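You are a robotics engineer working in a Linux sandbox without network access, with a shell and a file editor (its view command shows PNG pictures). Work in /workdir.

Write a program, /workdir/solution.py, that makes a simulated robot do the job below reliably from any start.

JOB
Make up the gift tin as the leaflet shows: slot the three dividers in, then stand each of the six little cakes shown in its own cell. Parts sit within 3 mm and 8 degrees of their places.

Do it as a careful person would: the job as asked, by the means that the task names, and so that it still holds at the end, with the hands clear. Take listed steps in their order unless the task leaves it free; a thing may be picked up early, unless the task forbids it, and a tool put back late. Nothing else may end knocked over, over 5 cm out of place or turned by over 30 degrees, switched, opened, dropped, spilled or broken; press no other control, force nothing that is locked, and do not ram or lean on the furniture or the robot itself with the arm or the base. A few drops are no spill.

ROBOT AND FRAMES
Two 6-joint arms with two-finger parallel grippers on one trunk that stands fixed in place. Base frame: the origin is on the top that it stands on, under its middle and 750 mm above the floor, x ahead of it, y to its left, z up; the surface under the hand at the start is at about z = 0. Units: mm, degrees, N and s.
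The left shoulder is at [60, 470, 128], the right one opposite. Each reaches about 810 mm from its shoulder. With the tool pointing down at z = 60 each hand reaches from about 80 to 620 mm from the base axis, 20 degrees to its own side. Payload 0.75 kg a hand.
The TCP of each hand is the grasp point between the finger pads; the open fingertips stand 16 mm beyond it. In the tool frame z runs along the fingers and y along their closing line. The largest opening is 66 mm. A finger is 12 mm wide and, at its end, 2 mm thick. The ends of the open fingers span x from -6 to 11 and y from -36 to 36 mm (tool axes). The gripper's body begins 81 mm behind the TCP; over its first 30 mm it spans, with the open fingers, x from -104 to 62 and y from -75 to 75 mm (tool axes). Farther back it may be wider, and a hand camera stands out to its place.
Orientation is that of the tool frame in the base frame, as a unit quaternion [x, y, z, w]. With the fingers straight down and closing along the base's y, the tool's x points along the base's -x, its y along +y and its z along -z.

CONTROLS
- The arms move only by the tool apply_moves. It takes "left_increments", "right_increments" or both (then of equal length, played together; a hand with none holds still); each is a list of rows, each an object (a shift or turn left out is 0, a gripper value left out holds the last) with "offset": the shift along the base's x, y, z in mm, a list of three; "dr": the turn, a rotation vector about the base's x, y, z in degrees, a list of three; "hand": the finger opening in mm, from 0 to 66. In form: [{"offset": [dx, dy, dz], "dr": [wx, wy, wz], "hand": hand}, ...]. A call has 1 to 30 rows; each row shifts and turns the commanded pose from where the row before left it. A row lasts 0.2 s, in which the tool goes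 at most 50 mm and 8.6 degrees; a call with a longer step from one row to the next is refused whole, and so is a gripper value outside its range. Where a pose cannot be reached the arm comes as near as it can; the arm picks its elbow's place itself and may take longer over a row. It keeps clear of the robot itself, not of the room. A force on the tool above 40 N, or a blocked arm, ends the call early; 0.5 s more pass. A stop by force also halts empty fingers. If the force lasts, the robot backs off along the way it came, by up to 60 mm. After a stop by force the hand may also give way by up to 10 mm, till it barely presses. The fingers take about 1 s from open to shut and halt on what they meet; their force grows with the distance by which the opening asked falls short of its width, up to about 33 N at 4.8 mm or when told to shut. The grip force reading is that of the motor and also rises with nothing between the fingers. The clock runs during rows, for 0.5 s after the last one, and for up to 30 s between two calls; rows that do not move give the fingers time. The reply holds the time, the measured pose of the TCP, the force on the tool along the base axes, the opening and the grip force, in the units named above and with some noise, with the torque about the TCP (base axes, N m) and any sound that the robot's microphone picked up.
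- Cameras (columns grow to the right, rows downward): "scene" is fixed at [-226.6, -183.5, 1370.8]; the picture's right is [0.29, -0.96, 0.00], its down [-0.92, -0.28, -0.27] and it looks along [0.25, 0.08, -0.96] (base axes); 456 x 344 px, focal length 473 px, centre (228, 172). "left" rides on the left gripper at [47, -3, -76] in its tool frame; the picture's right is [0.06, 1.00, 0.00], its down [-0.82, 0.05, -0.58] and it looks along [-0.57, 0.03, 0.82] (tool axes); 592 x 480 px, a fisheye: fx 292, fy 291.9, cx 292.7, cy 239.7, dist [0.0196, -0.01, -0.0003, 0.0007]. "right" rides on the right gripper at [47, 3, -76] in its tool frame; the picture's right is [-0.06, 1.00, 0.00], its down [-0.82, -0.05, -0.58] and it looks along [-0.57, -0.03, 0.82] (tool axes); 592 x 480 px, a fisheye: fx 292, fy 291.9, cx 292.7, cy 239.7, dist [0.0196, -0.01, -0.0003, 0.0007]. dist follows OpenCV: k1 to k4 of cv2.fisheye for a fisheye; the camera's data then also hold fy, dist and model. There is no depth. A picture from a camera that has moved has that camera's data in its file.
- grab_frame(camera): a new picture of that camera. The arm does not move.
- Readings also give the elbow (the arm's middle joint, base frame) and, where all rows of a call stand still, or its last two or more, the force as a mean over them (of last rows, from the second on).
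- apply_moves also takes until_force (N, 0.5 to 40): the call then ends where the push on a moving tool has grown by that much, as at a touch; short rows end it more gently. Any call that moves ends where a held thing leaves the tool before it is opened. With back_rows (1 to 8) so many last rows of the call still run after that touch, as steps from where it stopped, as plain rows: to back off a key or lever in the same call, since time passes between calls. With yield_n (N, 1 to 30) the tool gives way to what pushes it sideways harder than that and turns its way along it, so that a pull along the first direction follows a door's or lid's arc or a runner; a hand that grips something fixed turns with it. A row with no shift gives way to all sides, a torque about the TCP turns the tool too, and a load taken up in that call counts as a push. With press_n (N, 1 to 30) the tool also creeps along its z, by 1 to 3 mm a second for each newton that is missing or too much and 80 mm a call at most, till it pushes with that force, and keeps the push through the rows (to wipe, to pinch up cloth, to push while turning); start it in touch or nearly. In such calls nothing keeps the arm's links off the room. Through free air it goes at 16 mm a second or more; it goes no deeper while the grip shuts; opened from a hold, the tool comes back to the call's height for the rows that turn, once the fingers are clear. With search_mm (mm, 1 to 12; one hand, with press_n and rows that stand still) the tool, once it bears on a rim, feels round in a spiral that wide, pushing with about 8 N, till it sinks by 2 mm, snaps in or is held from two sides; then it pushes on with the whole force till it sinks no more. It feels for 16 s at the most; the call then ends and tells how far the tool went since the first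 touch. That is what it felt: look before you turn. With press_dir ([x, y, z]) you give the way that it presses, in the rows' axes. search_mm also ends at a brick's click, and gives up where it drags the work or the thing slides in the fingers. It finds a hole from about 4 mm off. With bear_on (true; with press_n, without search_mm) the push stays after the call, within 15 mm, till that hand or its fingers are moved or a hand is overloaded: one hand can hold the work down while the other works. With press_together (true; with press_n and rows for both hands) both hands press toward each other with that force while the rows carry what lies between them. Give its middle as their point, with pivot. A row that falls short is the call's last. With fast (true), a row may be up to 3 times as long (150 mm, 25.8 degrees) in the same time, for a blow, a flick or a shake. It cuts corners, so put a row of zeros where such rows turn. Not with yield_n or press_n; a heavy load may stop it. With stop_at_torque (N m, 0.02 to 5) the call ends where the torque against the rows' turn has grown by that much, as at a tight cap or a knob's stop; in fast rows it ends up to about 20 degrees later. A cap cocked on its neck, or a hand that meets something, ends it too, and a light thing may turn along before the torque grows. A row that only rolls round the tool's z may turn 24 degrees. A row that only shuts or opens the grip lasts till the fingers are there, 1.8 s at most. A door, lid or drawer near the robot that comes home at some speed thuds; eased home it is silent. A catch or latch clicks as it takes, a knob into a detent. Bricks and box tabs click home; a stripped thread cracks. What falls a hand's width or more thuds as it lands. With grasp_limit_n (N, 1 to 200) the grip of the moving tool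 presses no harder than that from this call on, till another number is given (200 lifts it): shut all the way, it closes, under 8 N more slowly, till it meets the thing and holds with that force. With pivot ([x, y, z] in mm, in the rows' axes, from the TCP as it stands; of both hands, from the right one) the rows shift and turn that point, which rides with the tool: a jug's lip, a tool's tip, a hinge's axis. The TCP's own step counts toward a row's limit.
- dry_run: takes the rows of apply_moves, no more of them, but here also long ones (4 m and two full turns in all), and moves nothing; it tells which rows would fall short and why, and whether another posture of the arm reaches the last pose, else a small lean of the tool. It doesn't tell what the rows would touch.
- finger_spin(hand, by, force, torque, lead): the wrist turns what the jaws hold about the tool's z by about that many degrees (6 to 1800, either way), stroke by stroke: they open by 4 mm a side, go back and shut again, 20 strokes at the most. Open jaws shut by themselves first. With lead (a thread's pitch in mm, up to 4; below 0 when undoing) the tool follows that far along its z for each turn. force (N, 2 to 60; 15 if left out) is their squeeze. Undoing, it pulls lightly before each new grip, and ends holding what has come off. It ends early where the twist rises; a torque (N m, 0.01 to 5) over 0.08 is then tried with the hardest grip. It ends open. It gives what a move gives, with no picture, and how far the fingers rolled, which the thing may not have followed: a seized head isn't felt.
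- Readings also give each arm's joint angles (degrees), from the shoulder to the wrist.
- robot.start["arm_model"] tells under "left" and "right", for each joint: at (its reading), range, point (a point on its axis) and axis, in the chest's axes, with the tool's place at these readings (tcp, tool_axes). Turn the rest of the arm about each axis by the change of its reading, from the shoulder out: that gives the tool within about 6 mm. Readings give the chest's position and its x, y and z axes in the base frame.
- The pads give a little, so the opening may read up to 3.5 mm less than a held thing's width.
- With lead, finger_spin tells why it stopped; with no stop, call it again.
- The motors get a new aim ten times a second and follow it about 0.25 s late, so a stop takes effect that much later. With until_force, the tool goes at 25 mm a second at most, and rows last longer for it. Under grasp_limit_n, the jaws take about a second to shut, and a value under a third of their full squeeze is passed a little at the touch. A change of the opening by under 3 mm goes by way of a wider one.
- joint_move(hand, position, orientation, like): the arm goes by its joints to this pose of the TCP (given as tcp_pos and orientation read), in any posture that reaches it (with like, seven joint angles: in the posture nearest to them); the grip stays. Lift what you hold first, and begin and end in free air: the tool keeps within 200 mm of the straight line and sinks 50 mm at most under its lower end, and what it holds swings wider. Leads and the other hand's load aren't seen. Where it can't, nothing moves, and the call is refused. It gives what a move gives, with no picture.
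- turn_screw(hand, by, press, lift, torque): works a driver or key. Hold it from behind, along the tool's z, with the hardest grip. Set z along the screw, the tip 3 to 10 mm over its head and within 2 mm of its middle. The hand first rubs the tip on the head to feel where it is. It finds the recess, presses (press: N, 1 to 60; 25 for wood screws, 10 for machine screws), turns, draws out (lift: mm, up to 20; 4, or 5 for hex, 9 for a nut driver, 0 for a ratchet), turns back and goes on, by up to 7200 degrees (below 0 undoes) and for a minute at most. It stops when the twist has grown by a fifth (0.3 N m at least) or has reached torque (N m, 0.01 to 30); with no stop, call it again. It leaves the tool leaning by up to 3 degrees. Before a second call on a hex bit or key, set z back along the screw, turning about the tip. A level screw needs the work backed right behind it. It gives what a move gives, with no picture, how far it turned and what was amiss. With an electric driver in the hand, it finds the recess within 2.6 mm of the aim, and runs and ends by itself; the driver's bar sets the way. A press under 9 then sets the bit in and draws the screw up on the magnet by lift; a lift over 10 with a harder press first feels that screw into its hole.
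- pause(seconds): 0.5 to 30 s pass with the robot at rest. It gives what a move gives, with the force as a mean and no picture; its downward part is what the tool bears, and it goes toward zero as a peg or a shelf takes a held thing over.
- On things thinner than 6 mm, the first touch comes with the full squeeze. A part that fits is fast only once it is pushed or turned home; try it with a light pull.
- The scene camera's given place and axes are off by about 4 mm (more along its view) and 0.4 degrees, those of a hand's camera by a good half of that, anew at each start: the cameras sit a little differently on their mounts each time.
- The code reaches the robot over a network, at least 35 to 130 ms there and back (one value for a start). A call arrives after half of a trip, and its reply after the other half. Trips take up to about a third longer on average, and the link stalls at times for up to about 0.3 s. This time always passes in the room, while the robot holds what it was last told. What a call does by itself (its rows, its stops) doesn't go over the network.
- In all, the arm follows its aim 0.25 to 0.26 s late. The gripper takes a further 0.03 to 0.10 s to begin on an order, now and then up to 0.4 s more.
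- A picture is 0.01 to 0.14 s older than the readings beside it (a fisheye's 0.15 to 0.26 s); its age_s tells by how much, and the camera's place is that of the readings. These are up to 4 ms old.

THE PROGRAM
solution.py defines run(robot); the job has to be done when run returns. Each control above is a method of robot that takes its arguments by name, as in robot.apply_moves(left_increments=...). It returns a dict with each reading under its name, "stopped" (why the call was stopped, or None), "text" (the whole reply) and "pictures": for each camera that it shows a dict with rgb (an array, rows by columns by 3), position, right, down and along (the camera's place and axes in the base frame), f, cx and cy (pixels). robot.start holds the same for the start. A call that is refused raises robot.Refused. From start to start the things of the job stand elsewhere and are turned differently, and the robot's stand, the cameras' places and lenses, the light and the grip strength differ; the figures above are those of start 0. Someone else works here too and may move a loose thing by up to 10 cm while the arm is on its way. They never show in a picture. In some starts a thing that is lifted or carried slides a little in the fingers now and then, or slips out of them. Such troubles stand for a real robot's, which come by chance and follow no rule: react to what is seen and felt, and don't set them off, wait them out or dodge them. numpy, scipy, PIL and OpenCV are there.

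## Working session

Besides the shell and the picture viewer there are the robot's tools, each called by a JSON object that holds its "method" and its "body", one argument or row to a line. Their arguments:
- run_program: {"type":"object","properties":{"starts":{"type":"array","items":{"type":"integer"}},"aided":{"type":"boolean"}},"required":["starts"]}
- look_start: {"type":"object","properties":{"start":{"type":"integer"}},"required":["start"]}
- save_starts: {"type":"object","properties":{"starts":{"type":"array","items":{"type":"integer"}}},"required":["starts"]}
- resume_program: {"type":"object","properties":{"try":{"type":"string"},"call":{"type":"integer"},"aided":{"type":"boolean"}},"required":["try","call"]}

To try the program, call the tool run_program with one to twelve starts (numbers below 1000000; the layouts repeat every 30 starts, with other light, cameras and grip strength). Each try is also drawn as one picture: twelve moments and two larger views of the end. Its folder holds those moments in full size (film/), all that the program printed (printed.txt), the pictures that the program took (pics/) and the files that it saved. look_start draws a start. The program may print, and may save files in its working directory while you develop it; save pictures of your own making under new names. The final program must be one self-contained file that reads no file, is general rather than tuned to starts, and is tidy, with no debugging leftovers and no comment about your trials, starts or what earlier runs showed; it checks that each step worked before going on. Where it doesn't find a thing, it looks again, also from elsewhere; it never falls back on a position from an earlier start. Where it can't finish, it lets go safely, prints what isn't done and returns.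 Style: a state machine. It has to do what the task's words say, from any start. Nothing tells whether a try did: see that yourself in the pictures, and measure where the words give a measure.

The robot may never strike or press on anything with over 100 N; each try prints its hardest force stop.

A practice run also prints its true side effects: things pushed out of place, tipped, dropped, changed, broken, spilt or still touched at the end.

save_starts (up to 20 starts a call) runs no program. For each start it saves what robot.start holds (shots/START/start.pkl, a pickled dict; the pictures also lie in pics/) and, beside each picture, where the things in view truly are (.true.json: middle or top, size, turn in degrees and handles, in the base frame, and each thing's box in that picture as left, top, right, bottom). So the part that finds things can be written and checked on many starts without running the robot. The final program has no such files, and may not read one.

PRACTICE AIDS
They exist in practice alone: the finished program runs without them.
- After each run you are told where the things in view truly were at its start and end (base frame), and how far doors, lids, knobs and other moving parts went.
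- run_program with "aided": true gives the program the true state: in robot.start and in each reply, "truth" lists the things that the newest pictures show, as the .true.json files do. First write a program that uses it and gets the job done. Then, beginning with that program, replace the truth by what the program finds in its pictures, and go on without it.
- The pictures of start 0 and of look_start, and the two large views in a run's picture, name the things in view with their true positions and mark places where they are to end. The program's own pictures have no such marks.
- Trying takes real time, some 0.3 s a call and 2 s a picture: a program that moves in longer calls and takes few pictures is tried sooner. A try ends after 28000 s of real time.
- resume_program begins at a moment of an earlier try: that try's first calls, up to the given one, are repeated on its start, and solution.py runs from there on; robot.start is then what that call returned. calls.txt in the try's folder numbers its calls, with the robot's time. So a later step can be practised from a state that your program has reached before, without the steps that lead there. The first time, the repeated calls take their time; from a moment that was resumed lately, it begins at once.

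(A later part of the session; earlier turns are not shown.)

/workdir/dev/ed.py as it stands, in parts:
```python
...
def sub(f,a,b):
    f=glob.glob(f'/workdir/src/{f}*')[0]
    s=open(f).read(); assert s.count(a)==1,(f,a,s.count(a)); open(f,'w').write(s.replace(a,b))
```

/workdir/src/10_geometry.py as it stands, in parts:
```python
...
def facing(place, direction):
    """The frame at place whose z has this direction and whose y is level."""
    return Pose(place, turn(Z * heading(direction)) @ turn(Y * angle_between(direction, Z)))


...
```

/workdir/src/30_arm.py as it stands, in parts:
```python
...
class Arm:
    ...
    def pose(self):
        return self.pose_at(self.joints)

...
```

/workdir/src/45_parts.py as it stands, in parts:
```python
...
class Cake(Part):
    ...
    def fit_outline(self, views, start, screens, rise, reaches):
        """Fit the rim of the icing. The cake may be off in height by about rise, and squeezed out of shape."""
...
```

```bash
cd /workdir && cat dev/lib.py dev/t_empty.py dev/t_set.py dev/build.sh src/dev_head.py src/dev_fault.py src/dev_main.py dev/report.py
```

```text
import glob,pickle,sys,json,time
sys.path.insert(0,'/workdir/dev')
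from mont import mont,gam
for _f in sorted(glob.glob('/workdir/src/[1-9]*.py'))+['/workdir/src/dev_head.py']:
    exec(compile(open(_f).read(),_f,'exec'))
def shot(n): return pickle.load(open(f'/workdir/shots/{n}/start.pkl','rb'))
def shot_truth(n):
    T={}
    for f in glob.glob(f'/workdir/shots/{n}/pics/*.true.json'):
        d=json.load(open(f))
        for t in (d if isinstance(d,list) else d['things']):
            if 'size' in t: T[t['name']+(str(round(t['centre'][1])) if 'short' in t['name'] else '')]=t
    return T
def bgr(v,g=0.8): return gam(np.clip(v.rgb[...,::-1],0,255),g).copy()
def draw(im,px,col=(0,0,255),s=1,r=0):
    for p in np.asarray(px).reshape(-1,2):
        cv2.circle(im,tuple(np.round(((p+.5)*s-.5)*16).astype(int).tolist()),int(16*max(r,.6)),col,-1,cv2.LINE_AA,4)
def poly(im,px,col=(0,0,255),s=1,closed=True):
    cv2.polylines(im,[np.round(((np.asarray(px).reshape(-1,2)+.5)*s-.5)*16).astype(np.int32)],closed,col,1,cv2.LINE_AA,4)
def up(im,s): return cv2.resize(im,None,fx=s,fy=s,interpolation=cv2.INTER_CUBIC)
def load_run(name):
    run=glob.glob('/workdir/runs/'+name)[0]
    calls,views=pickle.load(open(run+'/calls.pkl','rb'))
    files=[f for f in sorted(glob.glob(run+'/pics/*.png'),key=lambda f:int(f.split('/')[-1].split('_')[0])) if not f.split('/')[-1].startswith('000')]
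    grabs=[(i,c) for i,c in enumerate(calls) if c[0]=='grab_frame']
    V={}
    for k,((i,c),f) in enumerate(zip(grabs,files),1):
        cam=c[1]['camera']
        assert f.endswith(cam+'.png'),(f,cam)
        if k in views: V[k]=(f,c,i,cam,views[k])
    class L(dict):
        def __missing__(s,k):
            f,c,i,cam,(p,R,us,gain)=V[k]
            pic=dict(c[2]['pictures'][cam]);pic['rgb']=cv2.imread(f)[...,::-1];pic['index']=None
            v=View(pic,gain);v.gain=gain;v.rgb=(pic['rgb']*gain).astype(np.float32);v.smooth=cv2.GaussianBlur(v.rgb,(0,0),.8);v.camera=Pose(p,R);v.index=k;v.side=cam;v.call=i;v.truth=c[2].get('truth')
            v.usable=np.unpackbits(us)[:v.usable.size].reshape(v.usable.shape)
            s[k]=v;return v
    return calls,L()
class _FakeRobot:
    def __init__(s): s.start=shot(0)
def scene_at(name,V,k):
    """Scene as known right after picture k."""
    sn=pickle.load(open(glob.glob('/workdir/runs/'+name)[0]+'/snaps.pkl','rb'))[k]
    P=lambda p:p and Pose(*p)
    sc=Scene(_FakeRobot())
    sc.board,sc.tin,sc.leaflet,sc.stand=[P(sn[a]) for a in('board','tin','leaflet','stand')]
    for part,(p,pl) in zip(sc.dividers+sc.cakes,sn['parts']): part.pose,part.placed=P(p),pl
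    V[k].screens=[Solid(P(p),h,r) for p,h,r in sn['screens']]
    sc.tool,sc.grip,sc.opening,sc.held=P(sn['tool']),P(sn['grip']),sn['opening'],sn['held']
    sc.by={p.name:p for p in sc.dividers+sc.cakes}
    return sc
def tagged(name,tag):
    import re
    for l in open(glob.glob('/workdir/runs/'+name)[0]+'/trace.txt'):
        m=re.match(r'\[\d+ p(\d+)\] +(?:%s) (\w+ \w+)'%tag,l)
        if m: yield int(m[1]),m[2]
def cake_crop(v,pose,shape=None,mm=28,px=160,g=.8):
    c=v.project(pose.p).astype(int);d=math.dist(v.camera.p,pose.p);h=int(mm*292/d);s=px/h
    im=up(cv2.copyMakeBorder(bgr(v,g),200,200,200,200,cv2.BORDER_CONSTANT)[c[1]-h+200:c[1]+h+200,c[0]-h+200:c[0]+h+200],s)
    for P in ((shape,CUP) if shape is not None else ()):
        poly(im,cv2.convexHull((v.project(pose.to_world(P))-c+h).astype(np.float32)),s=s)
    return im
def truth_upto(calls,i):
    T={}
    for c in calls[:i+1]:
        if isinstance(c[2],dict):
            for t in c[2].get('truth') or []:
                if 'size' in t: T[t['name']]=t
    return T
def replay(name):
    """Re-run all looks of a run with the present code; yields (scene, arms, views, calls, call index)."""
    run=glob.glob('/workdir/runs/'+name)[0]
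    calls,_=pickle.load(open(run+'/calls.pkl','rb'));S=pickle.load(open(run+'/snaps.pkl','rb'))
    files=[f for f in sorted(glob.glob(run+'/pics/*.png'),key=lambda f:int(f.split('/')[-1].split('_')[0])) if not f.split('/')[-1].startswith('000')]
    grabs=[i for i,c in enumerate(calls) if c[0]=='grab_frame']
    class R:
        start=calls[0][2];k=0
        def grab_frame(s,camera):
            r=calls[grabs[s.k]][2];pic=dict(r['pictures'][camera]);pic['rgb']=cv2.imread(files[s.k])[...,::-1];s.k+=1;pic['index']=s.k
            return dict(pictures={camera:pic})
    rob=R();sc=Scene(rob);P=lambda p:p and Pose(*p);sc.by={p.name:p for p in sc.dividers+sc.cakes}
    side=lambda k:calls[grabs[k-1]][1]['camera']
    while rob.k<len(grabs):
        k=rob.k+1;i=grabs[k-1]
        last=[c for c in calls[:i] if c[0]!='grab_frame' and isinstance(c[2],dict)][-1]
        sc.arms[0].readings.update(last[2])
        if side(k)=='scene':
            v=sc.overview()
            if not sc.board: sc.find_board(v);sc.find_tin(v)
            continue
        arm=sc.arms[side(k)=='right']
        if k not in S:
            if k<=2: arm.find_mount(arm.photograph());continue
            rob.k+=1;continue
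        arms=[arm]+[sc.other(arm)]*(k<len(grabs) and grabs[k]==i+1 and side(k+1)==sc.other(arm).side)
        sn=S[k];sc.leaflet,sc.stand=P(sn['leaflet']),P(sn['stand'])
        for part,(p,pl) in zip(sc.dividers+sc.cakes,sn['parts']): part.pose,part.placed=P(p),pl
        views=sc.look(*arms)
        if arm.gain is None: arm.gain=views[0].gain
        sc.grip=P(sn['grip']);sc.old_tin=P(sn['tin'])
        _DEV['views'].clear()
        yield sc,arms,views,calls,i
def state_at(name,call):
    """Scene and arms as they were after that call (calibration replayed)."""
    calls,_=pickle.load(open(glob.glob('/workdir/runs/'+name)[0]+'/calls.pkl','rb'))
    last=max(i for i,c in enumerate(calls[:call+1]) if c[0]=='grab_frame')
    for sc,arms,views,calls,i in replay(name):
        if i+len(arms)-1>=last: break
    sc.arms[0].readings.update([c for c in calls[:call+1] if c[0]!='grab_frame' and isinstance(c[2],dict)][-1][2])
    for c,cell in zip(('pink fondant','chocolate truffle','green macaron','lemon fondant','raspberry dome','coconut ball'),CELLS): sc.by[c].place=cell
    return sc
def why_room(arm,q,opening,solids):
    t=arm.pose_at(q);P=dict(tips=t.to_world(finger_skin(opening)),hand=t.to_world(HAND_SKIN),fore=arm.forearm(q).to_world(FOREARM_SKIN))
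    if arm.held: P['load']=t.to_world(arm.grip.to_local(arm.held.points))
    d,k,s=min(((s.distance(p).min()-dict(hand=4,fore=15).get(k,0),k,s) for k,p in P.items() for s in solids),key=first)
    return '%.0f %s %s %s'%(d,k,_fmt(s.pose.p),tuple(np.round(s.half).astype(int).tolist()))
ORDER=('pink fondant','chocolate truffle','green macaron','lemon fondant','raspberry dome','coconut ball')
def true_scene(n,dividers_in=True):
    class R: start=shot(n)
    sc=Scene(R());T=shot_truth(n);sc.by={p.name:p for p in sc.cakes}
    P=lambda t,z=None,dy=0:Pose((*t['centre'][:2],t['centre'][2] if z is None else z),turn(Z*(t['yaw']+dy)))
    sc.board=P(T['blue pastry board'],0,90);sc.tin=P(T['gift tin'],0,90)
    sc.leaflet=P(T['gift tin leaflet'],0,90)@Pose(X*-96)
    for c in sc.cakes:
        t=T.get(c.name) or T.get(c.name+' cake')
        if t: c.pose=P(t,16+8*(t['foot_top_z'][0]>4),90);c.true_tilt=t['tilt']
    for c,cell in zip(ORDER,CELLS): sc.by[c].place=cell
    for k,d in enumerate(sc.dividers):
        d.pose=sc.tin@Pose((0,165+50*k,21))
        if dividers_in:
            sc.clips[d]=Solid(d.pose.shifted(-Z*21),(d.length/2,7,18));d.pose=sc.tin@d.place;d.placed=True
    for a in sc.arms: set_arm(a,a.solve(a.home))
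    return sc
def set_arm(a,q):
    t=a.linkage.tool(q);a.readings.update({a.side+'_joint angles':np.insert(q,2,0),a.side+'_tcp_pos':t.p,a.side+'_orientation':Rotation.from_matrix(t.R).as_quat()})
def runs(*pats):
    return [f.split('/')[-2] for p in pats for f in sorted(glob.glob('/workdir/runs/'+p+'*/snaps.pkl'))]
import os;os.environ['OMP_NUM_THREADS']=os.environ['OPENBLAS_NUM_THREADS']='1'
exec(open("/workdir/dev/lib.py").read())
import multiprocessing as mp
def one(name):
    calls,V=load_run(name);out=[]
    ks=[k for k,n in tagged(name,'MISFIT') if n!='coconut ball' and 'divider' not in n][1::3][:4]
    for k in ks:
      for n in sys.argv[1:]:
        sc=scene_at(name,V,k);p=sc.by[n];real=p.pose
        if not real or p.placed: continue
        ghost=Cake(n);ghost.handled=True;ghost.place=CELLS[ORDER.index(n)];Q=[];f=ghost.find
        ghost.find=lambda *a:(Q.append(f(*a)),Q[-1])[1]
        t=time.process_time();seen=sc.locate(ghost,[V[k]])
        Q=[(q,P) for q,P in Q if all(np.median(o.solid.distance(P.to_world(p.points)))>3 for o in sc.parts())]
        if Q: q,P=max(Q,key=first);out.append((round(q,2),name,k,n[:5],_fmt(sc.tin.inverse()@P),len(Q),round(time.process_time()-t,1)))
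    return out
if __name__=='__main__':
    with mp.Pool(2) as pool: out=sum(pool.map(one,runs('033','031','028')),[])
    out.sort(reverse=True);print(len(out),'time',np.percentile([o[-1] for o in out],[50,100]))
    for o in out[:10]: print(*o)
"""python t_set.py OUT filter  : run Cake.find on the regression set"""
import os;os.environ['OMP_NUM_THREADS']=os.environ['OPENBLAS_NUM_THREADS']='1'
exec(open('/workdir/dev/lib.py').read())
import io,multiprocessing as mp
S=pickle.load(open('/workdir/dev/set.pkl','rb'))
for i,s in enumerate(S): s['i']=i
S=[s for s in S if not(s['run']=='032_start24' and s['ks'][0]>82)]
@functools.lru_cache(2)
def L(run): return load_run(run)
def setup(s):
    calls,V=L(s['run'])
    for k in s['ks']: sc=scene_at(s['run'],V,k)
    sc.by[s["name"]].handled=bool(s["intin"]);sc.by[s["name"]].placed=False
    return sc,sc.by[s['name']],[V[k] for k in s['ks']]
def one(s):
    sc,c,views=setup(s);_DEV['out']=io.StringIO();rng=np.random.default_rng(s['i']);t=time.process_time()
    q,p=c.find(views,Pose(s['p']+rng.normal(0,1.5,3)),sc.screens(c),sc.solids(c))
    return dict(s,q=q,P=p.p,R=p.R,log=_DEV['out'].getvalue().split('\n')[-2].split(c.name)[1],t=time.process_time()-t)
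def show(r):
    p=Pose(r['P'],r['R']);print(r['i'],r['run'],r['name'][:5],r['ks'],'IN' if r['intin'] else '  ','t%d'%r['tilt'],'-> t%.0f q%.2f'%(p.tilt,r['q']),_fmt(p.p-r['p']),r['log'])
if __name__=='__main__':
    sel=[s for s in S if eval(sys.argv[2],dict(s))]
    with mp.Pool(2) as pool: out=pool.map(one,sel,chunksize=4)
    pickle.dump(out,open('/tmp/%s.pkl'%sys.argv[1],'wb'))
    for r in out:
        p=Pose(r['P'],r['R'])
        if len(sys.argv)>3 or abs(p.tilt-r['tilt'])>(12 if r['tilt']>3 else 4) or math.dist(p.p,r['p'])>3 or r['q']<1.12: show(r)
    for key in itertools.product((0,1),(0,1)):
        g=[r for r in out if (r['intin'],r['tilt']>3)==key]
        if g: print('in tin %d tipped %d:'%key,len(g),'err',np.percentile([math.dist(r['P'],r['p']) for r in g],(50,90,100)),'q',np.percentile([r['q'] for r in g],(0,10,50)),'t %.1f'%np.mean([r['t'] for r in g]))
cd /workdir; cat src/[1-9]*.py src/dev_head.py $1 src/dev_main.py > solution.py; python -c "import solution"
import pickle as _pickle, time as _time, traceback as _tb
np.set_printoptions(precision=2, suppress=True, linewidth=260)
_DEV = dict(calls=[], views={}, out=None, robot=None, truth={}, now={}, pics=0, snaps=[])
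cv2.setNumThreads(1)
def _fmt(x):
    if isinstance(x, (float, np.floating)): return '%.2f' % x
    if isinstance(x, Pose): return '<%.1f %.1f %.1f y%.1f t%.1f>' % (*x.p, heading(x.R[:, 0]), x.tilt)
    if isinstance(x, np.ndarray): return '[' + ' '.join(('%.1f' if x.dtype.kind == 'f' else '%d') % v for v in x.ravel()) + ']'
    return str(x)
def trace(*a):
    n = _DEV['robot'].n if _DEV['robot'] else 0
    line = '[%d p%d] ' % (n, _DEV['pics']) + ' '.join(map(_fmt, a))
    if _DEV['out']: _DEV['out'].write(line + '\n'); _DEV['out'].flush()
_vinit = View.__init__
def _view_init(s, picture, gain=None):
    _vinit(s, picture, gain); s.index = picture.get('index')
    _keep(s)
def _keep(v):
    if v.index is not None: _DEV['views'][v.index] = (v.camera.p, v.camera.R, np.packbits(v.usable), v.gain)
View.__init__ = _view_init
_look = Scene.look
def _scene_look(s, *arms):
    views = _look(s, *arms)
    pr = lambda p: p and (p.p, p.R)
    for arm, v in zip(arms, views):
        _keep(v)
        _DEV['snaps'].append((v.index, dict(board=pr(s.board), tin=pr(s.tin), leaflet=pr(s.leaflet), stand=pr(s.stand), tool=pr(v.camera @ arm.mount.inverse()), opening=arm.opening,
                                            held=arm.held and arm.held.name, grip=pr(arm.grip), parts=[(pr(p.pose), p.placed) for p in s.dividers + s.cakes],
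                                            screens=[(pr(x.pose), x.half, x.round) for x in v.screens])))
    return views
Scene.look = _scene_look
class _Rec:
    def __init__(s, robot):
        s._r = robot; s.start = {k: v for k, v in robot.start.items() if k != 'truth'}; s.Refused = robot.Refused; s.n = 0
        _DEV['calls'].append(('start', {}, s._slim(robot.start)))
    def _slim(s, r):
        r = dict(r)
        if r.get('pictures'): r['pictures'] = {c: {k: v for k, v in p.items() if k != 'rgb'} for c, p in r['pictures'].items()}
        return r
    def __getattr__(s, name):
        if name.startswith('_'): raise AttributeError(name)
        def f(**k):
            s.n += 1
            try:
                r = getattr(s._r, name)(**k)
            except s.Refused as e:
                _DEV['calls'].append((name, k, str(e))); trace('REFUSED', e); raise
            if name == 'grab_frame':
                _DEV['pics'] += 1; r['pictures'][k['camera']]['index'] = _DEV['pics']
            _DEV['calls'].append((name, k, s._slim(r)))
            extra = [l for l in r.get('text', '').split('\n') if not l.startswith(('left_', 'right_', 'time_s', 'chest', 'taken')) and 'joints allow' not in l and l.strip()]
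            if extra: trace('TEXT', ' | '.join(extra)[:500])
            for t in r.get('truth') or []:
                if 'size' in t and name == 'grab_frame':
                    key = (t['name'], tuple(t['centre']), t['yaw'], t['tilt'])
                    if key not in _DEV['truth']:
                        _DEV['truth'][key] = 1; trace('   TRUE', t['name'], np.array(t['centre'], int), int(t['yaw']), t['tilt'])
            return {k: v for k, v in r.items() if k != 'truth'}
        return f
def _dev_run(robot, body, save=True):
    _DEV['out'] = _DEV['out'] or open('trace.txt', 'w'); rec = _DEV['robot'] = _Rec(robot)
    for t in robot.start.get('truth') or []:
        if 'size' in t: _DEV['truth'][(t['name'], tuple(t['centre']), t['yaw'], t['tilt'])] = 1
    trace({k: v for k, v in __import__('os').environ.items() if 'THREADS' in k})
    t0, c0 = _time.time(), _time.process_time()
    try:
        body(rec)
    except Exception:
        trace(_tb.format_exc()); print(_tb.format_exc()[-900:])
    finally:
        trace('real', _time.time() - t0, 'cpu', _time.process_time() - c0, 'MB', __import__('resource').getrusage(0).ru_maxrss // 1024)
        views = _DEV['views']
        if save: _pickle.dump((_DEV['calls'], views), open('calls.pkl', 'wb')); _pickle.dump(dict(_DEV['snaps']), open('snaps.pkl', 'wb'))
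_set_down = Job.set_down
_dropped = set()
def _faulty_set_down(s):
    arm = s.plan.arm
    if s.plan.in_tin and s.part.name not in _dropped:
        _dropped.add(s.part.name)
        rng = np.random.default_rng(int(abs(arm.pose.p[0] * 1000)))
        off = np.r_[rng.uniform(-38, 38, 2), 0]; way = turn(Z * rng.uniform(0, 360))[:, 0] * rng.uniform(0, 22)
        arm.line(arm.pose.shifted(off - 3 * way), 20)
        trace('INJECT', s.part.name, off, way)
        row = {'offset': way.tolist()}
        try: arm.send([row, row, dict(row, hand=44), row], grasp_limit_n=200)
        except Trouble: pass
        arm.restart()
        arm.line(arm.pose.shifted(Z * 10))
        arm.set_fingers(0, 4)
        raise Trouble('injected drop')
    return _set_down(s)
Job.set_down = _faulty_set_down
_run = run
def run(robot): _dev_run(robot, _run)
"""Summary of runs: troubles and end errors from the traces' TRUE lines (aided runs)."""
import sys,glob,re,pickle,math,numpy as np
def truth_upto(calls):
    T={}
    for c in calls:
        if isinstance(c[2],dict):
            for t in c[2].get('truth') or []:
                if 'size' in t: T[t['name']]=t
    return T
names=['pink fondant cake','chocolate truffle','green macaron','lemon fondant cake','raspberry dome','coconut ball']
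cells=[(x,y) for x in(29.5,-29.5) for y in(59,0,-59)]
for pat in sys.argv[1:]:
  for run in sorted(glob.glob('/workdir/runs/'+pat+'*'),key=lambda r:(r.split('_start')[0],int(r.split('start')[-1]))):
    tr=open(run+'/trace.txt').read()
    out=run.split('/')[-1]+' picks %d'%tr.count('STATE PICK')+' '+tr.strip().split('\n')[-1]
    try:
        calls,_=pickle.load(open(run+'/calls.pkl','rb'));T=truth_upto(calls);T0=truth_upto(calls[:12])
        tin=T['gift tin'];a=math.radians(tin['yaw']+90);R=np.array([[math.cos(a),-math.sin(a)],[math.sin(a),math.cos(a)]])
        out+=' tin %+d %+d %+d°'%(*(np.subtract(tin['centre'],T0['gift tin']['centre'])[:2]),tin['yaw']+90)+' err '+' '.join('%.1f'%math.dist(T[n]['centre'][:2],tin['centre'][:2]+R@c)+('/t%d'%T[n]['tilt'] if T[n]['tilt'] else '') for n,c in zip(names,cells))
    except Exception as e: pass
    print(out)
    for l in tr.split('\n'):
        if 'TROUBLE' in l or 'Error' in l: print('    ',l[:150])
```

```bash
cd /workdir && cat src/10_geometry.py src/20_vision.py; cat dev/t_coco.py dev/ed.py
```

```text
"""Make up the gift tin: slot the three dividers in, then stand the six cakes in their cells.

The arms' readings are off by millimetres and degrees, so all fine work is done by sight.
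Each picture of a hand's camera is matched to the edges of the board and the tin; that tells
where the hand truly is and teaches the arm its own errors. The job itself is a state machine.
Units are mm and degrees throughout.
"""
import functools
import itertools
import math
from collections import Counter, namedtuple
from enum import Enum, auto

import cv2
import numpy as np
from scipy import linalg, ndimage
from scipy.sparse.csgraph import dijkstra
from scipy.spatial.distance import cdist
from scipy.spatial.transform import Rotation

# ---------------------------------------------------------------- geometry

X, Y, Z = np.eye(3)


def first(pair):
    return pair[0]


def cheapest(options, further, limit=math.inf):
    """Of (cost, option) pairs, the one that costs least with further(option) added, or (inf, None)."""
    best = math.inf, None
    for cost, option in sorted(options, key=first):
        if cost >= min(best[0], limit):
            break
        best = min(best, (cost + further(option), option), key=first)
    return best


def turn(vector):
    """Rotation matrix of a rotation vector."""
    return cv2.Rodrigues(np.radians(np.asarray(vector, float)))[0]


def turn_vector(matrix):
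    return Rotation.from_matrix(matrix).as_rotvec(degrees=True)


def unit(vectors):
    return vectors / (np.linalg.norm(vectors, axis=-1, keepdims=True) + 1e-12)


def angle_between(a, b):
    return np.degrees(np.arccos(np.clip(unit(a) @ unit(b), -1, 1)))


def heading(vector):
    return np.degrees(np.arctan2(vector[1], vector[0]))


def wrap(angle, period=360):
    return (angle + period / 2) % period - period / 2


def ramp(values, zero_at, one_at):
    return np.clip((values - zero_at) / (one_at - zero_at), 0, 1)


class Pose:
    """A frame: its origin p and its axes, the columns of R."""

    def __init__(self, p=(0, 0, 0), R=np.eye(3)):
        self.p = np.array(p, float)
        self.R = R

    def __matmul__(self, other):
        return Pose(self.p + self.R @ other.p, self.R @ other.R)

    def inverse(self):
        return Pose(-self.p @ self.R, self.R.T)

    def to_world(self, points):
        return np.asarray(points, float) @ self.R.T + self.p

    def to_local(self, points):
        return (np.asarray(points, float) - self.p) @ self.R

    def shifted(self, shift):
        return Pose(self.p + shift, self.R)

    def nudged(self, step):
        """Shifted by step[:3] and turned about its origin by step[3:6]."""
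        return Pose(self.p + step[:3], turn(step[3:6]) @ self.R)

    def moved(self, step):
        """The same, along and about its own axes."""
        return self @ Pose().nudged(step)

    def spun(self, angle):
        return self @ Pose(R=turn(Z * angle))

    def slid(self, step):
        """Moved in the level plane by (x, y, yaw)."""
        return Pose(self.p + (step[0], step[1], 0), turn(Z * step[2]) @ self.R)

    def step_from(self, other):
        return np.r_[self.p - other.p, turn_vector(self.R @ other.R.T)]

    @property
    def tilt(self):
        return angle_between(self.R[:, 2], Z)


def facing(place, direction):
    """The frame at place whose z has this direction and whose y is level."""
    return Pose(place, turn(Z * heading(direction)) @ turn(Y * angle_between(direction, Z)))


def pointing_down(place, yaw=0.0, lean=0.0):
    """Tool pose with the fingers down; a positive lean makes its camera look more steeply."""
    return Pose(place, turn(Z * yaw) @ turn(Y * (180 + lean)))


class Solid(namedtuple("Solid", "pose half round", defaults=(False,))):
    """A box, or a cylinder about its z."""

    def distance(self, points):
        local = np.abs(self.pose.to_local(points))
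        if self.round:
            local[..., 0], local[..., 1] = np.hypot(local[..., 0], local[..., 1]), 0
        beyond = local - self.half
        return np.linalg.norm(np.maximum(beyond, 0), axis=-1) + np.minimum(beyond.max(-1), 0)

    def hides(self, eye, points):
        start = self.pose.to_local(eye)
        way = self.pose.to_local(points) - start + 1e-9
        if self.round:  # as a box that faces the eye
            start, way = (vectors @ turn(Z * heading(start)) for vectors in (start, way))
        low, high = (-np.array(self.half) - start) / way, (self.half - start) / way
        enter, leave = np.minimum(low, high).max(-1), np.maximum(low, high).min(-1)
        return (enter < leave) & (enter > 0) & (enter < 1)

    def skin(self, spacing):
        """Points all over the box's faces."""
        grid = lattice(*(np.linspace(-half, half, int(2 * half / spacing) + 2) for half in self.half)).reshape(-1, 3)
        return self.pose.to_world(grid[np.isclose(np.abs(grid), self.half).any(1)])

    def carried_by(self, pose):
        return self._replace(pose=pose @ self.pose)


def lattice(*axes):
    return np.stack(np.meshgrid(*axes, indexing="ij"), -1)


def hidden(solids, eye, points):
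    return sum((solid.hides(eye, points) for solid in solids), np.zeros(points.shape[:-1])) > 0


def clearance(solids, points, enough=60.0):
    """Least distance between the solids and the points, counted up to enough."""
    middle = points.mean(0)
    radius = np.linalg.norm(points - middle, axis=1).max()
    for solid in solids:
        if math.dist(middle, solid.pose.p) - math.hypot(*solid.half) - radius < enough:
            enough = min(enough, solid.distance(points).min())
    return enough


# ---------------------------------------------------------------- pictures

BOARD_RGB = np.array([120.0, 155.0, 175.0])  # pictures are balanced so that the board has this colour


def chroma(rgb):
    """Log red/green, log blue/green and brightness."""
    rgb = rgb + 4
    return np.log(rgb[..., 0] / rgb[..., 1]), np.log(rgb[..., 2] / rgb[..., 1]), rgb.max(-1)


def is_board(rgb):
    r, b, v = chroma(rgb)
    return ramp(r, -0.08, -0.15) * ramp(r, -0.45, -0.38) * ramp(b, 0.02, 0.06) * ramp(v, 45, 65)


def is_wood(rgb):
    r, b, v = chroma(rgb)
    return ramp(r, 0.04, 0.1) * ramp(b, -0.15, -0.25) * ramp(b, -0.75, -0.6) * ramp(v, 50, 80)


def is_tin(rgb):
    r, b, v = chroma(rgb)
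    return ramp(r, 0, -0.08) * ramp(b, 0.08, 0.03) * ramp(b, -0.5, -0.4) * ramp(v, 135, 115)


def is_lining(rgb):
    r, b, v = chroma(rgb)
    return (ramp(r, -0.2, -0.13) * ramp(r, 0.12, 0.06) * ramp(b, -0.3, -0.22) * ramp(b, 0.04, -0.02)
            * ramp(v, 40, 60))


def is_gold(rgb):
    r, b, v = chroma(rgb)
    return (ramp(r, -0.2, -0.12) * ramp(r, 0.2, 0.14) * ramp(b, -0.17, -0.25) * ramp(b, -0.75, -0.65)
            * ramp(v, 25, 40))


def is_card(rgb):
    """The dividers' gold, where it cannot be taken for wood."""
    r, b, _ = chroma(rgb)
    return is_gold(rgb) * ramp(b + 2 * r, -0.17, -0.23)


def is_paper(rgb):
    r, b, v = chroma(rgb)
    return (ramp(r, -0.16, -0.11) * ramp(r, 0.06, 0.02) * ramp(b, -0.2, -0.13) * ramp(b, 0.09, 0.05)
            * ramp(v, 80, 110))


def is_cup(rgb):
    r, b, v = chroma(rgb)
    return np.maximum(ramp(v, 60, 45), ramp(v, 130, 100) * ramp(r + b, -0.12, -0.07) * ramp(r, -0.02, 0.04))


def is_brown(rgb):
    """The cups' colour, where it cannot be taken for a shadow in the tin."""
    r, b, v = chroma(rgb)
    return ramp(v, 130, 100) * ramp(1.7 * r + b, -0.05, 0.01) * ramp(r, 0, 0.06)


def brighter(inside, outside):
    return ramp(outside.sum(-1) / (inside.sum(-1) + 10), 1.15, 1.4)


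def greener(inside, outside):
    return ramp(sum(chroma(outside)[:2]) - sum(chroma(inside)[:2]), 0.04, 0.1)


def board_top_edge(inside, outside):
    return is_board(inside) * is_wood(outside)


def board_foot_edge(inside, outside):
    r, b, _ = chroma(inside)
    return ramp(r, 0.05, -0.05) * ramp(b, -0.25, -0.1) * is_wood(outside)


def tin_outer_edge(inside, outside):
    return is_tin(inside) * is_board(outside) * np.maximum(brighter(inside, outside), greener(inside, outside))


def tin_inner_edge(inside, outside):
    return is_tin(inside) * is_lining(outside) * np.maximum(brighter(inside, outside), greener(inside, outside))


def gold_edge(inside, outside):
    (r, b, _), (outer_r, outer_b, _) = chroma(inside), chroma(outside)
    golden = ramp(r, -0.24, -0.17) * ramp(r, 0.2, 0.14) * ramp(b + 2 * r, -0.1, -0.18) * ramp(b, -0.04, -0.12)
    stands_out = np.maximum(is_wood(outside), brighter(outside, inside)) * (1 - is_card(outside))
    return np.maximum(golden * ramp(r - b - outer_r + outer_b, 0.1, 0.18), is_card(inside) * stands_out)


def paper_edge(inside, outside):
    return is_paper(inside) * is_wood(outside)


def stand_edge(inside, outside):
    (r, b, _), (outer_r, outer_b, _) = chroma(inside), chroma(outside)
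    return ramp(r, -0.16, -0.11) * ramp(r - b, 0.12, 0.06) * ramp(outer_r - outer_b, 0.08, 0.14)


def finger_edge(inside, outside):
    return ramp(inside.max(-1), 130, 100) * brighter(inside, outside)


def disc(size):
    return cv2.getStructuringElement(cv2.MORPH_ELLIPSE, (size, size))


def balance(colours, gain):
    """Gains that give the board its known colour. A camera keeps its tint, but not its exposure."""
    if gain is None:
        r, b, v = chroma(colours)
        blueness = np.where((v > 95) & (r < -0.03) & (b > -0.06) & (r + b < 0.04), b - r, -1)
        board = blueness >= np.sort(blueness)[-300] - 0.05
        return BOARD_RGB / np.median(colours[board], 0)
    board = is_board(colours * gain) > 0.5
    return gain * BOARD_RGB[1] / np.percentile(colours[board, 1] * gain[1], 60) if board.sum() > 1000 else gain


def camera_pose(picture):
    axes = np.array([picture["right"], picture["down"], picture["along"]], float).T
    return Pose(picture["position"], Rotation.from_matrix(axes).as_matrix())


class View:
    """A colour-balanced picture with its camera."""

    def __init__(self, picture, gain=None):
        self.focal = np.array([picture["f"], picture.get("fy", picture["f"])])
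        self.centre = np.array([picture["cx"], picture["cy"]])
        self.fisheye = picture.get("dist")
        self.camera = camera_pose(picture)
        rgb = np.asarray(picture["rgb"], np.float32)
        self.gain = balance(cv2.blur(rgb, (5, 5))[::2, ::2].reshape(-1, 3), gain)
        self.rgb = rgb * self.gain.astype(np.float32)
        self.smooth = cv2.GaussianBlur(self.rgb, (0, 0), 0.8)
        self.usable = np.zeros(rgb.shape[:2], np.uint8)
        self.usable[3:-3, 3:-3] = 1
        self.screens = []  # the other arm, where it was when the picture was taken

    def distort(self, angle):
        return 1 + np.polyval(np.r_[self.fisheye[::-1], 0], angle ** 2)

    def pixels(self, points):
        """Where points given in the camera's own frame appear."""
        if self.fisheye is None:
            return points[..., :2] / np.maximum(points[..., 2:], 1) * self.focal + self.centre
        radius = np.linalg.norm(points[..., :2], axis=-1, keepdims=True) + 1e-9
        angle = np.arctan2(radius, points[..., 2:])
        return points[..., :2] * (angle * self.distort(angle) / radius) * self.focal + self.centre

    def project(self, points):
        return self.pixels(self.camera.to_local(points))

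    def rays(self, pixels):
        flat = (np.asarray(pixels, float) - self.centre) / self.focal
        depth = np.ones_like(flat[..., :1])
        if self.fisheye is not None:
            angle = seen = np.linalg.norm(flat, axis=-1, keepdims=True)
            for _ in range(4):
                angle = seen / self.distort(angle)
            flat, depth = unit(flat) * np.sin(angle), np.cos(angle)
        return unit(np.concatenate([flat, depth], -1)) @ self.camera.R.T

    def at_height(self, pixels, height):
        rays = self.rays(pixels)
        return self.camera.p + rays * (height - self.camera.p[2]) / np.minimum(rays[..., 2:], -1e-3)

    def sample(self, pixels, image=None):
        image = self.rgb if image is None else image
        grid = np.clip(pixels, -50, 5000).astype(np.float32).reshape(len(pixels), -1, 2)
        return cv2.remap(image, grid, None, cv2.INTER_LINEAR).reshape(pixels.shape[:-1] + image.shape[2:])

    def shows(self, pixels):
        return self.sample(pixels, self.usable) > 0

    def sees(self, points, screens):
        return self.shows(self.project(points)) & ~hidden(self.screens + screens, self.camera.p, points)

    def sighting(self, outline, place, screens=()):
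        """Of a thing whose pose in the world is place(x)."""
        return Sighting(self, outline, lambda x: self.camera.inverse() @ place(x), screens)

    def find_pattern(self, patches, middle, reach, yaws, step=4.0):
        """The level pose near middle at which patches (evidence, centre, half) hold most evidence."""
        extent = reach + max(np.abs(centre).max() + max(half) for _, centre, half in patches)
        ticks = np.arange(-extent, extent + step, step)
        flat = lattice(ticks, ticks, [0])[:, :, 0]
        allowed = np.linalg.norm(flat, axis=-1) < reach
        found = []
        for yaw in yaws:
            frame = Pose(middle, turn(Z * yaw))
            pixels = self.project(frame.to_world(flat))
            score = 0
            for evidence, centre, half in patches:
                mean = ndimage.uniform_filter(self.sample(pixels, evidence * self.usable), np.array(half) // step * 2 + 1)
                score = score + np.roll(mean, np.round(np.divide(centre, -step)).astype(int), (0, 1))[allowed]
            found.append((score.max(), Pose(frame.to_world(flat[allowed][score.argmax()]) * (1, 1, 0), frame.R)))
        return max(found, key=first)

    def find_edges(self, pixels, normals, reach, test, gap):
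        """Offset along each normal to the likeliest edge that passes test, and the trust in it."""
        steps = np.arange(-reach - gap - 2, reach + gap + 3)
        along = normals[:, None, None, ::-1] * (-1, 1) * np.array([-1.5, 0, 1.5])[:, None]
        lines = pixels[:, None] + normals[:, None] * steps[:, None]
        profile = ndimage.gaussian_filter1d(self.sample(lines[:, :, None] + along).mean(2), 0.7, axis=1)
        at = np.arange(gap + 2, len(steps) - gap - 2)
        inside, outside = profile[:, at - gap], profile[:, at + gap]
        change, gradient = unit(outside - inside), np.gradient(profile, axis=1)
        before, slope, after = ((gradient[:, at + k] * change).sum(2) for k in (-1, 0, 1))
        trust = test(inside, outside) * (slope >= before) * (slope > after) * ramp(slope, 2, 7)
        trust = trust * self.shows(lines[:, at])
        score = trust * np.sqrt(np.abs(slope)) * np.exp(-(steps[at] / reach) ** 2)
        best = np.arange(len(pixels)), score.argmax(1)
        fraction = 0.5 * (before - after)[best] / np.minimum((before - 2 * slope + after)[best], -1e-6)
        return steps[at][best[1]] + np.clip(fraction, -0.5, 0.5), trust[best]


class Edge(namedtuple("Edge", "points along outward test gap", defaults=(3,))):
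    """Points on a thing's outline, with the colour test for its two sides."""

    def where(self, keep):
        return self._replace(points=self.points[keep], along=self.along[keep], outward=self.outward[keep])


def straight_edges(lines, test, spacing, **options):
    """An Edge through all the given (start, end, outward) lines."""
    parts = []
    for start, end, outward in lines:
        way = np.subtract(end, start)
        count = max(2, int(np.linalg.norm(way) / spacing))
        parts.append([np.linspace(start, end, count), np.tile(unit(way), (count, 1)), np.tile(outward, (count, 1))])
    return Edge(*(np.vstack(column) for column in zip(*parts)), test, **options)


# outline(eye) lists a thing's edges as seen from eye, place(x) is its pose in the camera's frame
# for parameters x, and screens are the solids that may hide it.
Sighting = namedtuple("Sighting", "view outline place screens", defaults=((),))


class Match(namedtuple("Match", "x information pull stiffness found sought")):
    """Fitted parameters, what the pictures told of them, and the edge points found and sought in each."""

    def about(self, block):
        """Information and pull on some of the parameters, allowing for the doubt in the others."""
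        rest = np.setdiff1d(np.arange(len(self.x)), block)
        share = np.linalg.solve((self.information + self.stiffness)[rest][:, rest], self.information[rest][:, block]).T
        return (self.information[block] - share @ self.information[rest])[:, block], self.pull[block] - share @ self.pull[rest]

    @property
    def share(self):
        return self.found.sum() / max(self.sought.sum(), 10)


def match_edges(sightings, prior, reaches):
    """Fit parameters, believed to be zero with covariance prior, to edges sought ever more narrowly."""
    x = np.zeros(len(prior))
    stiffness = np.linalg.inv(prior)

    def misses(guess):
        return [((sighting.view.pixels(sighting.place(guess).to_world(seen[:, :3])) - seen[:, 3:5]) * seen[:, 5:7]).sum(1)
                for sighting, seen in zip(sightings, measured)]

    for reach in reaches:
        measured = [measure_edges(sighting, x, reach) for sighting in sightings]
        noise = max(0.5, reach / 6)
        trust = np.concatenate([seen[:, 7] for seen in measured])
        for _ in range(3):
            miss = np.concatenate(misses(x))
            slopes = np.array([np.concatenate(misses(x + 1e-3 * step)) - miss for step in np.eye(len(x))]) / 1e-3
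            weighted = slopes * trust / (6 * (noise ** 2 + miss ** 2))
            information = weighted @ slopes.T
            pull = information @ x - weighted @ miss
            x = np.linalg.solve(information + stiffness, pull)
    found = [((seen[:, 7] > 0.3) & (np.abs(miss) < 1.3)).sum() for seen, miss in zip(measured, misses(x))]
    return Match(x, information, pull, stiffness, np.array(found), np.array([len(seen) for seen in measured]))


def measure_edges(sighting, x, reach):
    """One row for each edge point in view: the point, where it was found, the normal there and the trust."""
    view, pose = sighting.view, sighting.place(x)
    rows = [np.zeros((0, 8))]
    for edge in sighting.outline(pose.inverse().p):
        if len(edge.points):
            points = pose.to_world(edge.points)
            edge = edge.where(view.shows(view.pixels(points))
                              & ~hidden([*view.screens, *sighting.screens], view.camera.p, view.camera.to_world(points)))
        if len(edge.points):
            pixels, ahead, out = (view.pixels(pose.to_world(edge.points + 0.1 * step))
                                  for step in (0, edge.along, edge.outward))
            normals = unit(ahead - pixels)[:, ::-1] * (-1, 1)
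            normals *= np.sign(((out - pixels) * normals).sum(1, keepdims=True))
            offset, trust = view.find_edges(pixels, normals, reach, edge.test, edge.gap)
            rows.append(np.c_[edge.points, pixels + normals * offset[:, None], normals, trust])
    return np.vstack(rows)


def spread(*sigmas):
    return np.diag(np.square(np.array(sigmas, float)))


import os;os.environ['OMP_NUM_THREADS']=os.environ['OPENBLAS_NUM_THREADS']='1'
exec(open("/workdir/dev/lib.py").read())
import multiprocessing as mp
def one(name):
    calls,V=load_run(name);out=[];S=pickle.load(open(f'/workdir/runs/{name}/snaps.pkl','rb'));n='coconut ball'
    for j,k in enumerate(S):
        if S[k]['held']: continue
        sc=scene_at(name,V,k);p=sc.by[n];v=V[k];p.handled=True;p.placed=False
        if not p.pose: continue
        C=[(1,p.pose)]+[(0,sc.tin@c) for i,c in enumerate(CELLS) if (i+j)%4==0 and all(not o.pose or math.dist(o.pose.p,(sc.tin@c).p)>30 for o in sc.cakes)]
        for real,P in C:
            scr=sc.screens(p)
            if math.dist(v.camera.p,P.p)>330 or v.sees(P.to_world(p.points),scr).mean()<.6: continue
            c=Crop(v,P.p,scr)
            if c.cluttered[25,25]==0: continue
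            q,P=p.fit([c],Pose(P.p),sc.solids(p));d=p.draw(c,P,1.5);m=(d[0]>.5)&c.open
            if m.sum()<50: continue
            b=c.rgb[m].max(1);o=p.fit_outline([v],P,scr,.2,(7,4,3))[0]
            out.append((real,q,*np.percentile(b,[50,97]),o,math.dist(v.camera.p,P.p),angle_between(v.camera.p-P.p,Z),int(name[:3]),int(name[9:]),k))
        del V[k]
    return out
if __name__=='__main__':
    with mp.Pool(2) as pool: D=np.array(sum(pool.map(one,runs('033','031','02[2478]')),[]))
    np.save('/tmp/coco.npy',D);T,F=D[D[:,0]==1],D[D[:,0]==0]
    print(len(T),len(F),'true q',np.percentile(T[:,1],[0,3,10,50]),'false q',np.percentile(F[:,1],[50,90,97,100]),(F[:,1]>1).mean(),(T[:,1]<1).mean())
    im=np.full((420,1260,3),255,np.uint8)
    for A,c in((F,(0,0,255)),(T,(0,150,0))):
        y=410-A[:,1].clip(0)*270
        draw(im,np.c_[(A[:,3]-80)*2,y],c,r=2);draw(im,np.c_[430+A[:,4]*120,y],c,r=2);draw(im,np.c_[850+(A[:,3]/A[:,2]-1)*500,y],c,r=2)
    cv2.line(im,(0,140),(1260,140),(0,0,0));cv2.line(im,(170,0),(170,420),(0,0,0));cv2.line(im,(550,0),(550,420),(0,0,0))
    cv2.imwrite('/workdir/pics/m.png',im)
import glob
def sub(f,a,b):
    f=glob.glob(f'/workdir/src/{f}*')[0]
    s=open(f).read(); assert s.count(a)==1,(f,a,s.count(a)); open(f,'w').write(s.replace(a,b))
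```

```bash
cd /workdir/dev && cat > e.py <<'E'
from ed import sub
sub('45','''        quality, pose = max(fits, key=first)
        return quality, facing(''','''        quality, pose = max(fits, key=first)
        if self.pale and pose.tilt < 130 and crops[-1].cluttered.mean() > 0.5:  # a lit patch of lining has no round rim
            quality = min(quality, self.fit_outline(views, pose, screens, 1, (7, 4, 3))[0] / (1.8 - pose.tilt / 150))
        return quality, facing(''')
E
python e.py && cd .. && (timeout 500 python dev/t_empty.py 'coconut ball'; python dev/t_set.py a "name=='coconut ball' and intin" all | tail -40)
```

```text
64 time [0.9 3.4]
1.27 033_start28 51 cocon <-208.7 -30.2 31.0 y-58.7 t114.3> 2 1.2
1.17 031_start15 55 cocon <-235.9 -69.9 35.2 y12.5 t118.6> 4 2.5
1.14 033_start25 78 cocon <-211.9 8.6 26.2 y-0.3 t0.0> 2 0.8
1.05 033_start25 90 cocon <147.2 -108.9 37.9 y-5.5 t109.8> 2 0.8
0.86 031_start17 82 cocon <-22.4 62.4 30.1 y65.8 t135.7> 2 1.3
0.73 033_start3 65 cocon <-20.8 -75.6 28.0 y-0.1 t0.0> 2 1.2
0.72 028_start3 65 cocon <-18.3 -78.0 28.0 y0.2 t0.0> 2 1.4
0.65 028_start9 53 cocon <72.7 -118.2 52.0 y149.8 t98.9> 5 3.1
0.58 031_start23 53 cocon <-36.1 -55.5 30.6 y132.3 t144.8> 5 3.4
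0.53 033_start25 67 cocon <-120.1 -148.7 40.5 y62.6 t135.8> 3 1.3multiprocessing.pool.RemoteTraceback: 
"""
Traceback (most recent call last):
  File "/workdir/dev/t_set.py", line 18, in one
    return dict(s,q=q,P=p.p,R=p.R,log=_DEV['out'].getvalue().split('\n')[-2].split(c.name)[1],t=time.process_time()-t)
                                      ~~~~~~~~~~~~~~~~~~~~~~~~~~~~~~~~~~~~~~~~~~~~~~~~~~~~^^^
IndexError: list index out of range
"""

The above exception was the direct cause of the following exception:

Traceback (most recent call last):
  File "/workdir/dev/t_set.py", line 23, in <module>
    with mp.Pool(2) as pool: out=pool.map(one,sel,chunksize=4)
                                 ~~~~~~~~^^^^^^^^^^^^^^^^^^^^^
IndexError: list index out of range
```

```bash
cd /workdir/dev && cat > e.py <<'E'
from ed import sub
sub('45','''        if self.pale and pose.tilt < 130 and crops[-1].cluttered.mean() > 0.5:  # a lit patch of lining has no round rim
''','''        if self.pale and pose.tilt < 130:  # other pale patches have no round rim
''')
E
python e.py && cd .. && sed -i "s/log=_DEV\['out'\].getvalue().split('\\\\n')\[-2\].split(c.name)\[1\]/log=' '.join(l.split(c.name)[-1].split('outline')[-1] for l in _DEV['out'].getvalue().split('\\\\n')[-2-c.pale:])/" dev/t_set.py && (timeout 500 python dev/t_empty.py 'coconut ball' | head -7; python dev/t_set.py a "name=='coconut ball'" | tail -30)
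```

```text
64 time [0.8 2.6]
1.14 033_start25 78 cocon <-211.9 8.6 26.2 y-0.3 t0.0> 2 0.8
1.05 033_start25 90 cocon <147.2 -108.9 37.9 y-5.5 t109.8> 2 1.0
0.86 031_start17 82 cocon <-22.4 62.4 30.1 y65.8 t135.7> 2 0.9
0.73 033_start3 65 cocon <-20.8 -75.6 28.0 y-0.1 t0.0> 2 1.3
0.72 028_start3 65 cocon <-18.3 -78.0 28.0 y0.2 t0.0> 2 0.8
0.58 031_start23 53 cocon <-36.1 -55.5 30.6 y132.3 t144.8> 5 2.1
103 024_start3 cocon [93, 95]    t102 -> t102 q1.00 [0.9 0.6 0.6]  2 0.696/0 0.851/80 0.539/28 0.767/95 0.945/101 0.956/102 0.946/101 0.805/100  [0.2 -0.0 0.4 -0.0 -0.4 -0.0] [15 57] [104 110] 
in tin 0 tipped 0: 27 err [0.97 1.45 1.79] q [1.37 1.4  1.43] t 0.2
in tin 0 tipped 1: 10 err [1.69 2.09 2.13] q [1.   1.31 1.36] t 0.4
in tin 1 tipped 0: 25 err [1.21 1.37 1.46] q [1.2  1.33 1.36] t 0.4
in tin 1 tipped 1: 1 err [1.74 1.74 1.74] q [1.29 1.29 1.29] t 0.5
```

```bash
cd /workdir/dev && cat > e.py <<'E'
from ed import sub
sub('45','''/ (1.8 - pose.tilt / 150))''','''/ (1.8 - pose.tilt / 110))''')
E
python e.py && cd .. && sh dev/build.sh
```

```text
(no output)
```

{"method": "run_program", "body": {
  "starts": [1,14,3],
  "aided": true
}}

```text
start 1: the program ran to its end; ended at 1179 s after 503 calls; force stops 0; side effects: none; picture: runs/035_start1/film.png
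truly, at the start (base frame, mm): long divider middle [190.0, 170.0, 21.0], turned -180.0 degrees; short divider middle [190.0, 220.0, 21.0], turned -180.0 degrees; short divider middle [190.0, 270.0, 21.0], turned -180.0 degrees; pink fondant cake middle [204.0, -203.0, 24.0], turned -56.0 degrees; chocolate truffle middle [63.0, -169.0, 25.0], turned -105.0 degrees; green macaron middle [262.0, -206.0, 23.0], turned 81.0 degrees; lemon fondant cake middle [262.0, -272.0, 24.0], turned 90.0 degrees; raspberry dome middle [84.0, -67.0, 24.0], turned -94.0 degrees; coconut ball middle [190.0, -272.0, 25.0], turned 99.0 degrees; gift tin leaflet middle [453.0, 59.0, 133.0], turned -92.0 degrees; gift tin middle [190.0, 5.0, 22.0], turned -90.0 degrees; apricot dome middle [262.0, -140.0, 24.0], turned 72.0 degrees; blue pastry board middle [190.0, 5.0, 9.0], turned -90.0 degrees; purple macaron middle [118.0, -140.0, 23.0], turned 90.0 degrees
truly, at the end (base frame, mm): long divider middle [190.0, 3.0, 25.0], turned 90.0 degrees; short divider middle [190.0, 33.0, 25.0], turned -180.0 degrees; short divider middle [190.0, -26.0, 25.0], turned -180.0 degrees; pink fondant cake middle [219.0, 62.0, 28.0], turned -89.0 degrees; chocolate truffle middle [220.0, 5.0, 29.0], turned -146.0 degrees; green macaron middle [220.0, -56.0, 27.0], turned -104.0 degrees; lemon fondant cake middle [160.0, 61.0, 28.0], turned 91.0 degrees; raspberry dome middle [161.0, 4.0, 28.0], turned -143.0 degrees; coconut ball middle [161.0, -54.0, 29.0], turned -11.0 degrees; apricot dome middle [262.0, -140.0, 24.0], turned 72.0 degrees; purple macaron middle [118.0, -140.0, 23.0], turned 90.0 degrees; gift tin leaflet middle [453.0, 59.0, 133.0], turned -92.0 degrees
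truly, parts that move: light switch rocker turns from -7 (shut) to 7 (open) degrees: 7 at the start, 7 to 7 on the way, 7 at the end
set_down: right arm: stopped in row 4 (right hand): the held thing left the tool; the commanded pose is now the measured one
drag: right arm: stopped in row 4 (right hand): the held thing left the tool; the commanded pose is now the measured one
carry: left arm: stopped in row 2 (left hand): the held thing left the tool; the commanded pose is now the measured one
The gift tin is made up.

start 14: the program ran to its end; ended at 565 s after 281 calls; force stops 0; side effects: none; picture: runs/035_start14/film.png
truly, at the start (base frame, mm): long divider middle [190.0, 170.0, 21.0], turned -180.0 degrees; short divider middle [190.0, 220.0, 21.0], turned -180.0 degrees; short divider middle [190.0, 270.0, 21.0], turned -180.0 degrees; pink fondant cake middle [25.0, -68.0, 16.0], turned -131.0 degrees; chocolate truffle middle [65.0, -195.0, 25.0], turned 177.0 degrees; green macaron middle [286.0, -32.0, 23.0], turned -105.0 degrees; lemon fondant cake middle [262.0, -272.0, 24.0], turned 90.0 degrees; raspberry dome middle [199.0, -188.0, 24.0], turned 128.0 degrees; coconut ball middle [190.0, -272.0, 25.0], turned 99.0 degrees; gift tin leaflet middle [467.0, 67.0, 133.0], turned -91.0 degrees; gift tin middle [190.0, 5.0, 22.0], turned -90.0 degrees; blue pastry board middle [190.0, 5.0, 9.0], turned -90.0 degrees; apricot dome middle [262.0, -140.0, 24.0], turned 72.0 degrees; purple macaron middle [118.0, -140.0, 23.0], turned 90.0 degrees
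truly, at the end (base frame, mm): long divider middle [190.0, 4.0, 25.0], turned 90.0 degrees; short divider middle [190.0, 33.0, 25.0], turned 180.0 degrees; short divider middle [190.0, -26.0, 25.0], turned -180.0 degrees; pink fondant cake middle [24.0, -58.0, 16.0], turned 170.0 degrees; chocolate truffle middle [65.0, -195.0, 25.0], turned 177.0 degrees; green macaron middle [286.0, -32.0, 23.0], turned -105.0 degrees; lemon fondant cake middle [262.0, -272.0, 24.0], turned 90.0 degrees; raspberry dome middle [199.0, -188.0, 24.0], turned 128.0 degrees; coconut ball middle [190.0, -272.0, 25.0], turned 99.0 degrees; apricot dome middle [262.0, -140.0, 24.0], turned 72.0 degrees; purple macaron middle [118.0, -140.0, 23.0], turned 90.0 degrees; gift tin leaflet middle [467.0, 67.0, 133.0], turned -91.0 degrees
truly, parts that move: light switch rocker turns from -7 (shut) to 7 (open) degrees: 7 at the start, 7 to 7 on the way, 7 at the end
set_down: right arm: it can go no farther
set_down: right arm: it can go no farther
set_down: right arm: it can go no farther
set_down: right arm: it can go no farther
set_down: right arm: it can go no farther
set_down: right arm: it can go no farther
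set_down: right arm: it can go no farther
set_down: right arm: it can go no farther
set_down: right arm: it can go no farther
set_down: right arm: it can go no farther
set_down: right arm: it can go no farther
set_down: right arm: it can go no farther
set_down: right arm: it can go no farther
set_down: right arm: it can go no farther
Not done: pink fondant, chocolate truffle, green macaron, lemon fondant, raspberry dome, coconut ball

start 3: the program ran to its end; ended at 977 s after 417 calls; force stops 0; side effects: none; picture: runs/035_start3/film.png
truly, at the start (base frame, mm): long divider middle [190.0, 170.0, 21.0], turned -180.0 degrees; short divider middle [190.0, 220.0, 21.0], turned -180.0 degrees; short divider middle [190.0, 270.0, 21.0], turned -180.0 degrees; pink fondant cake middle [118.0, -272.0, 24.0], turned 108.0 degrees; chocolate truffle middle [89.0, -211.0, 25.0], turned -179.0 degrees; green macaron middle [199.0, -204.0, 23.0], turned -114.0 degrees; lemon fondant cake middle [262.0, -272.0, 24.0], turned 90.0 degrees; raspberry dome middle [-60.0, -75.0, 16.0], turned 60.0 degrees; coconut ball middle [24.0, -83.0, 16.0], turned 94.0 degrees; gift tin leaflet middle [454.0, 96.0, 133.0], turned -95.0 degrees; apricot dome middle [262.0, -140.0, 24.0], turned 72.0 degrees; gift tin middle [190.0, 5.0, 22.0], turned -90.0 degrees; blue pastry board middle [190.0, 5.0, 9.0], turned -90.0 degrees; purple macaron middle [118.0, -140.0, 23.0], turned 90.0 degrees
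truly, at the end (base frame, mm): long divider middle [190.0, 4.0, 25.0], turned 90.0 degrees; short divider middle [191.0, 33.0, 25.0], turned 180.0 degrees; short divider middle [190.0, -26.0, 25.0], turned 180.0 degrees; pink fondant cake middle [219.0, 64.0, 28.0], turned 88.0 degrees; chocolate truffle middle [220.0, 6.0, 29.0], turned 46.0 degrees; green macaron middle [219.0, -54.0, 27.0], turned 141.0 degrees; lemon fondant cake middle [160.0, 63.0, 28.0], turned 89.0 degrees; raspberry dome middle [161.0, 4.0, 28.0], turned 90.0 degrees; coconut ball middle [161.0, -55.0, 29.0], turned 78.0 degrees; apricot dome middle [262.0, -140.0, 24.0], turned 72.0 degrees; purple macaron middle [118.0, -140.0, 23.0], turned 90.0 degrees; gift tin leaflet middle [454.0, 96.0, 133.0], turned -95.0 degrees
truly, parts that move: light switch rocker turns from -7 (shut) to 7 (open) degrees: 7 at the start, 7 to 7 on the way, 7 at the end
pick: the pink fondant is no longer where it was
The gift tin is made up.
```

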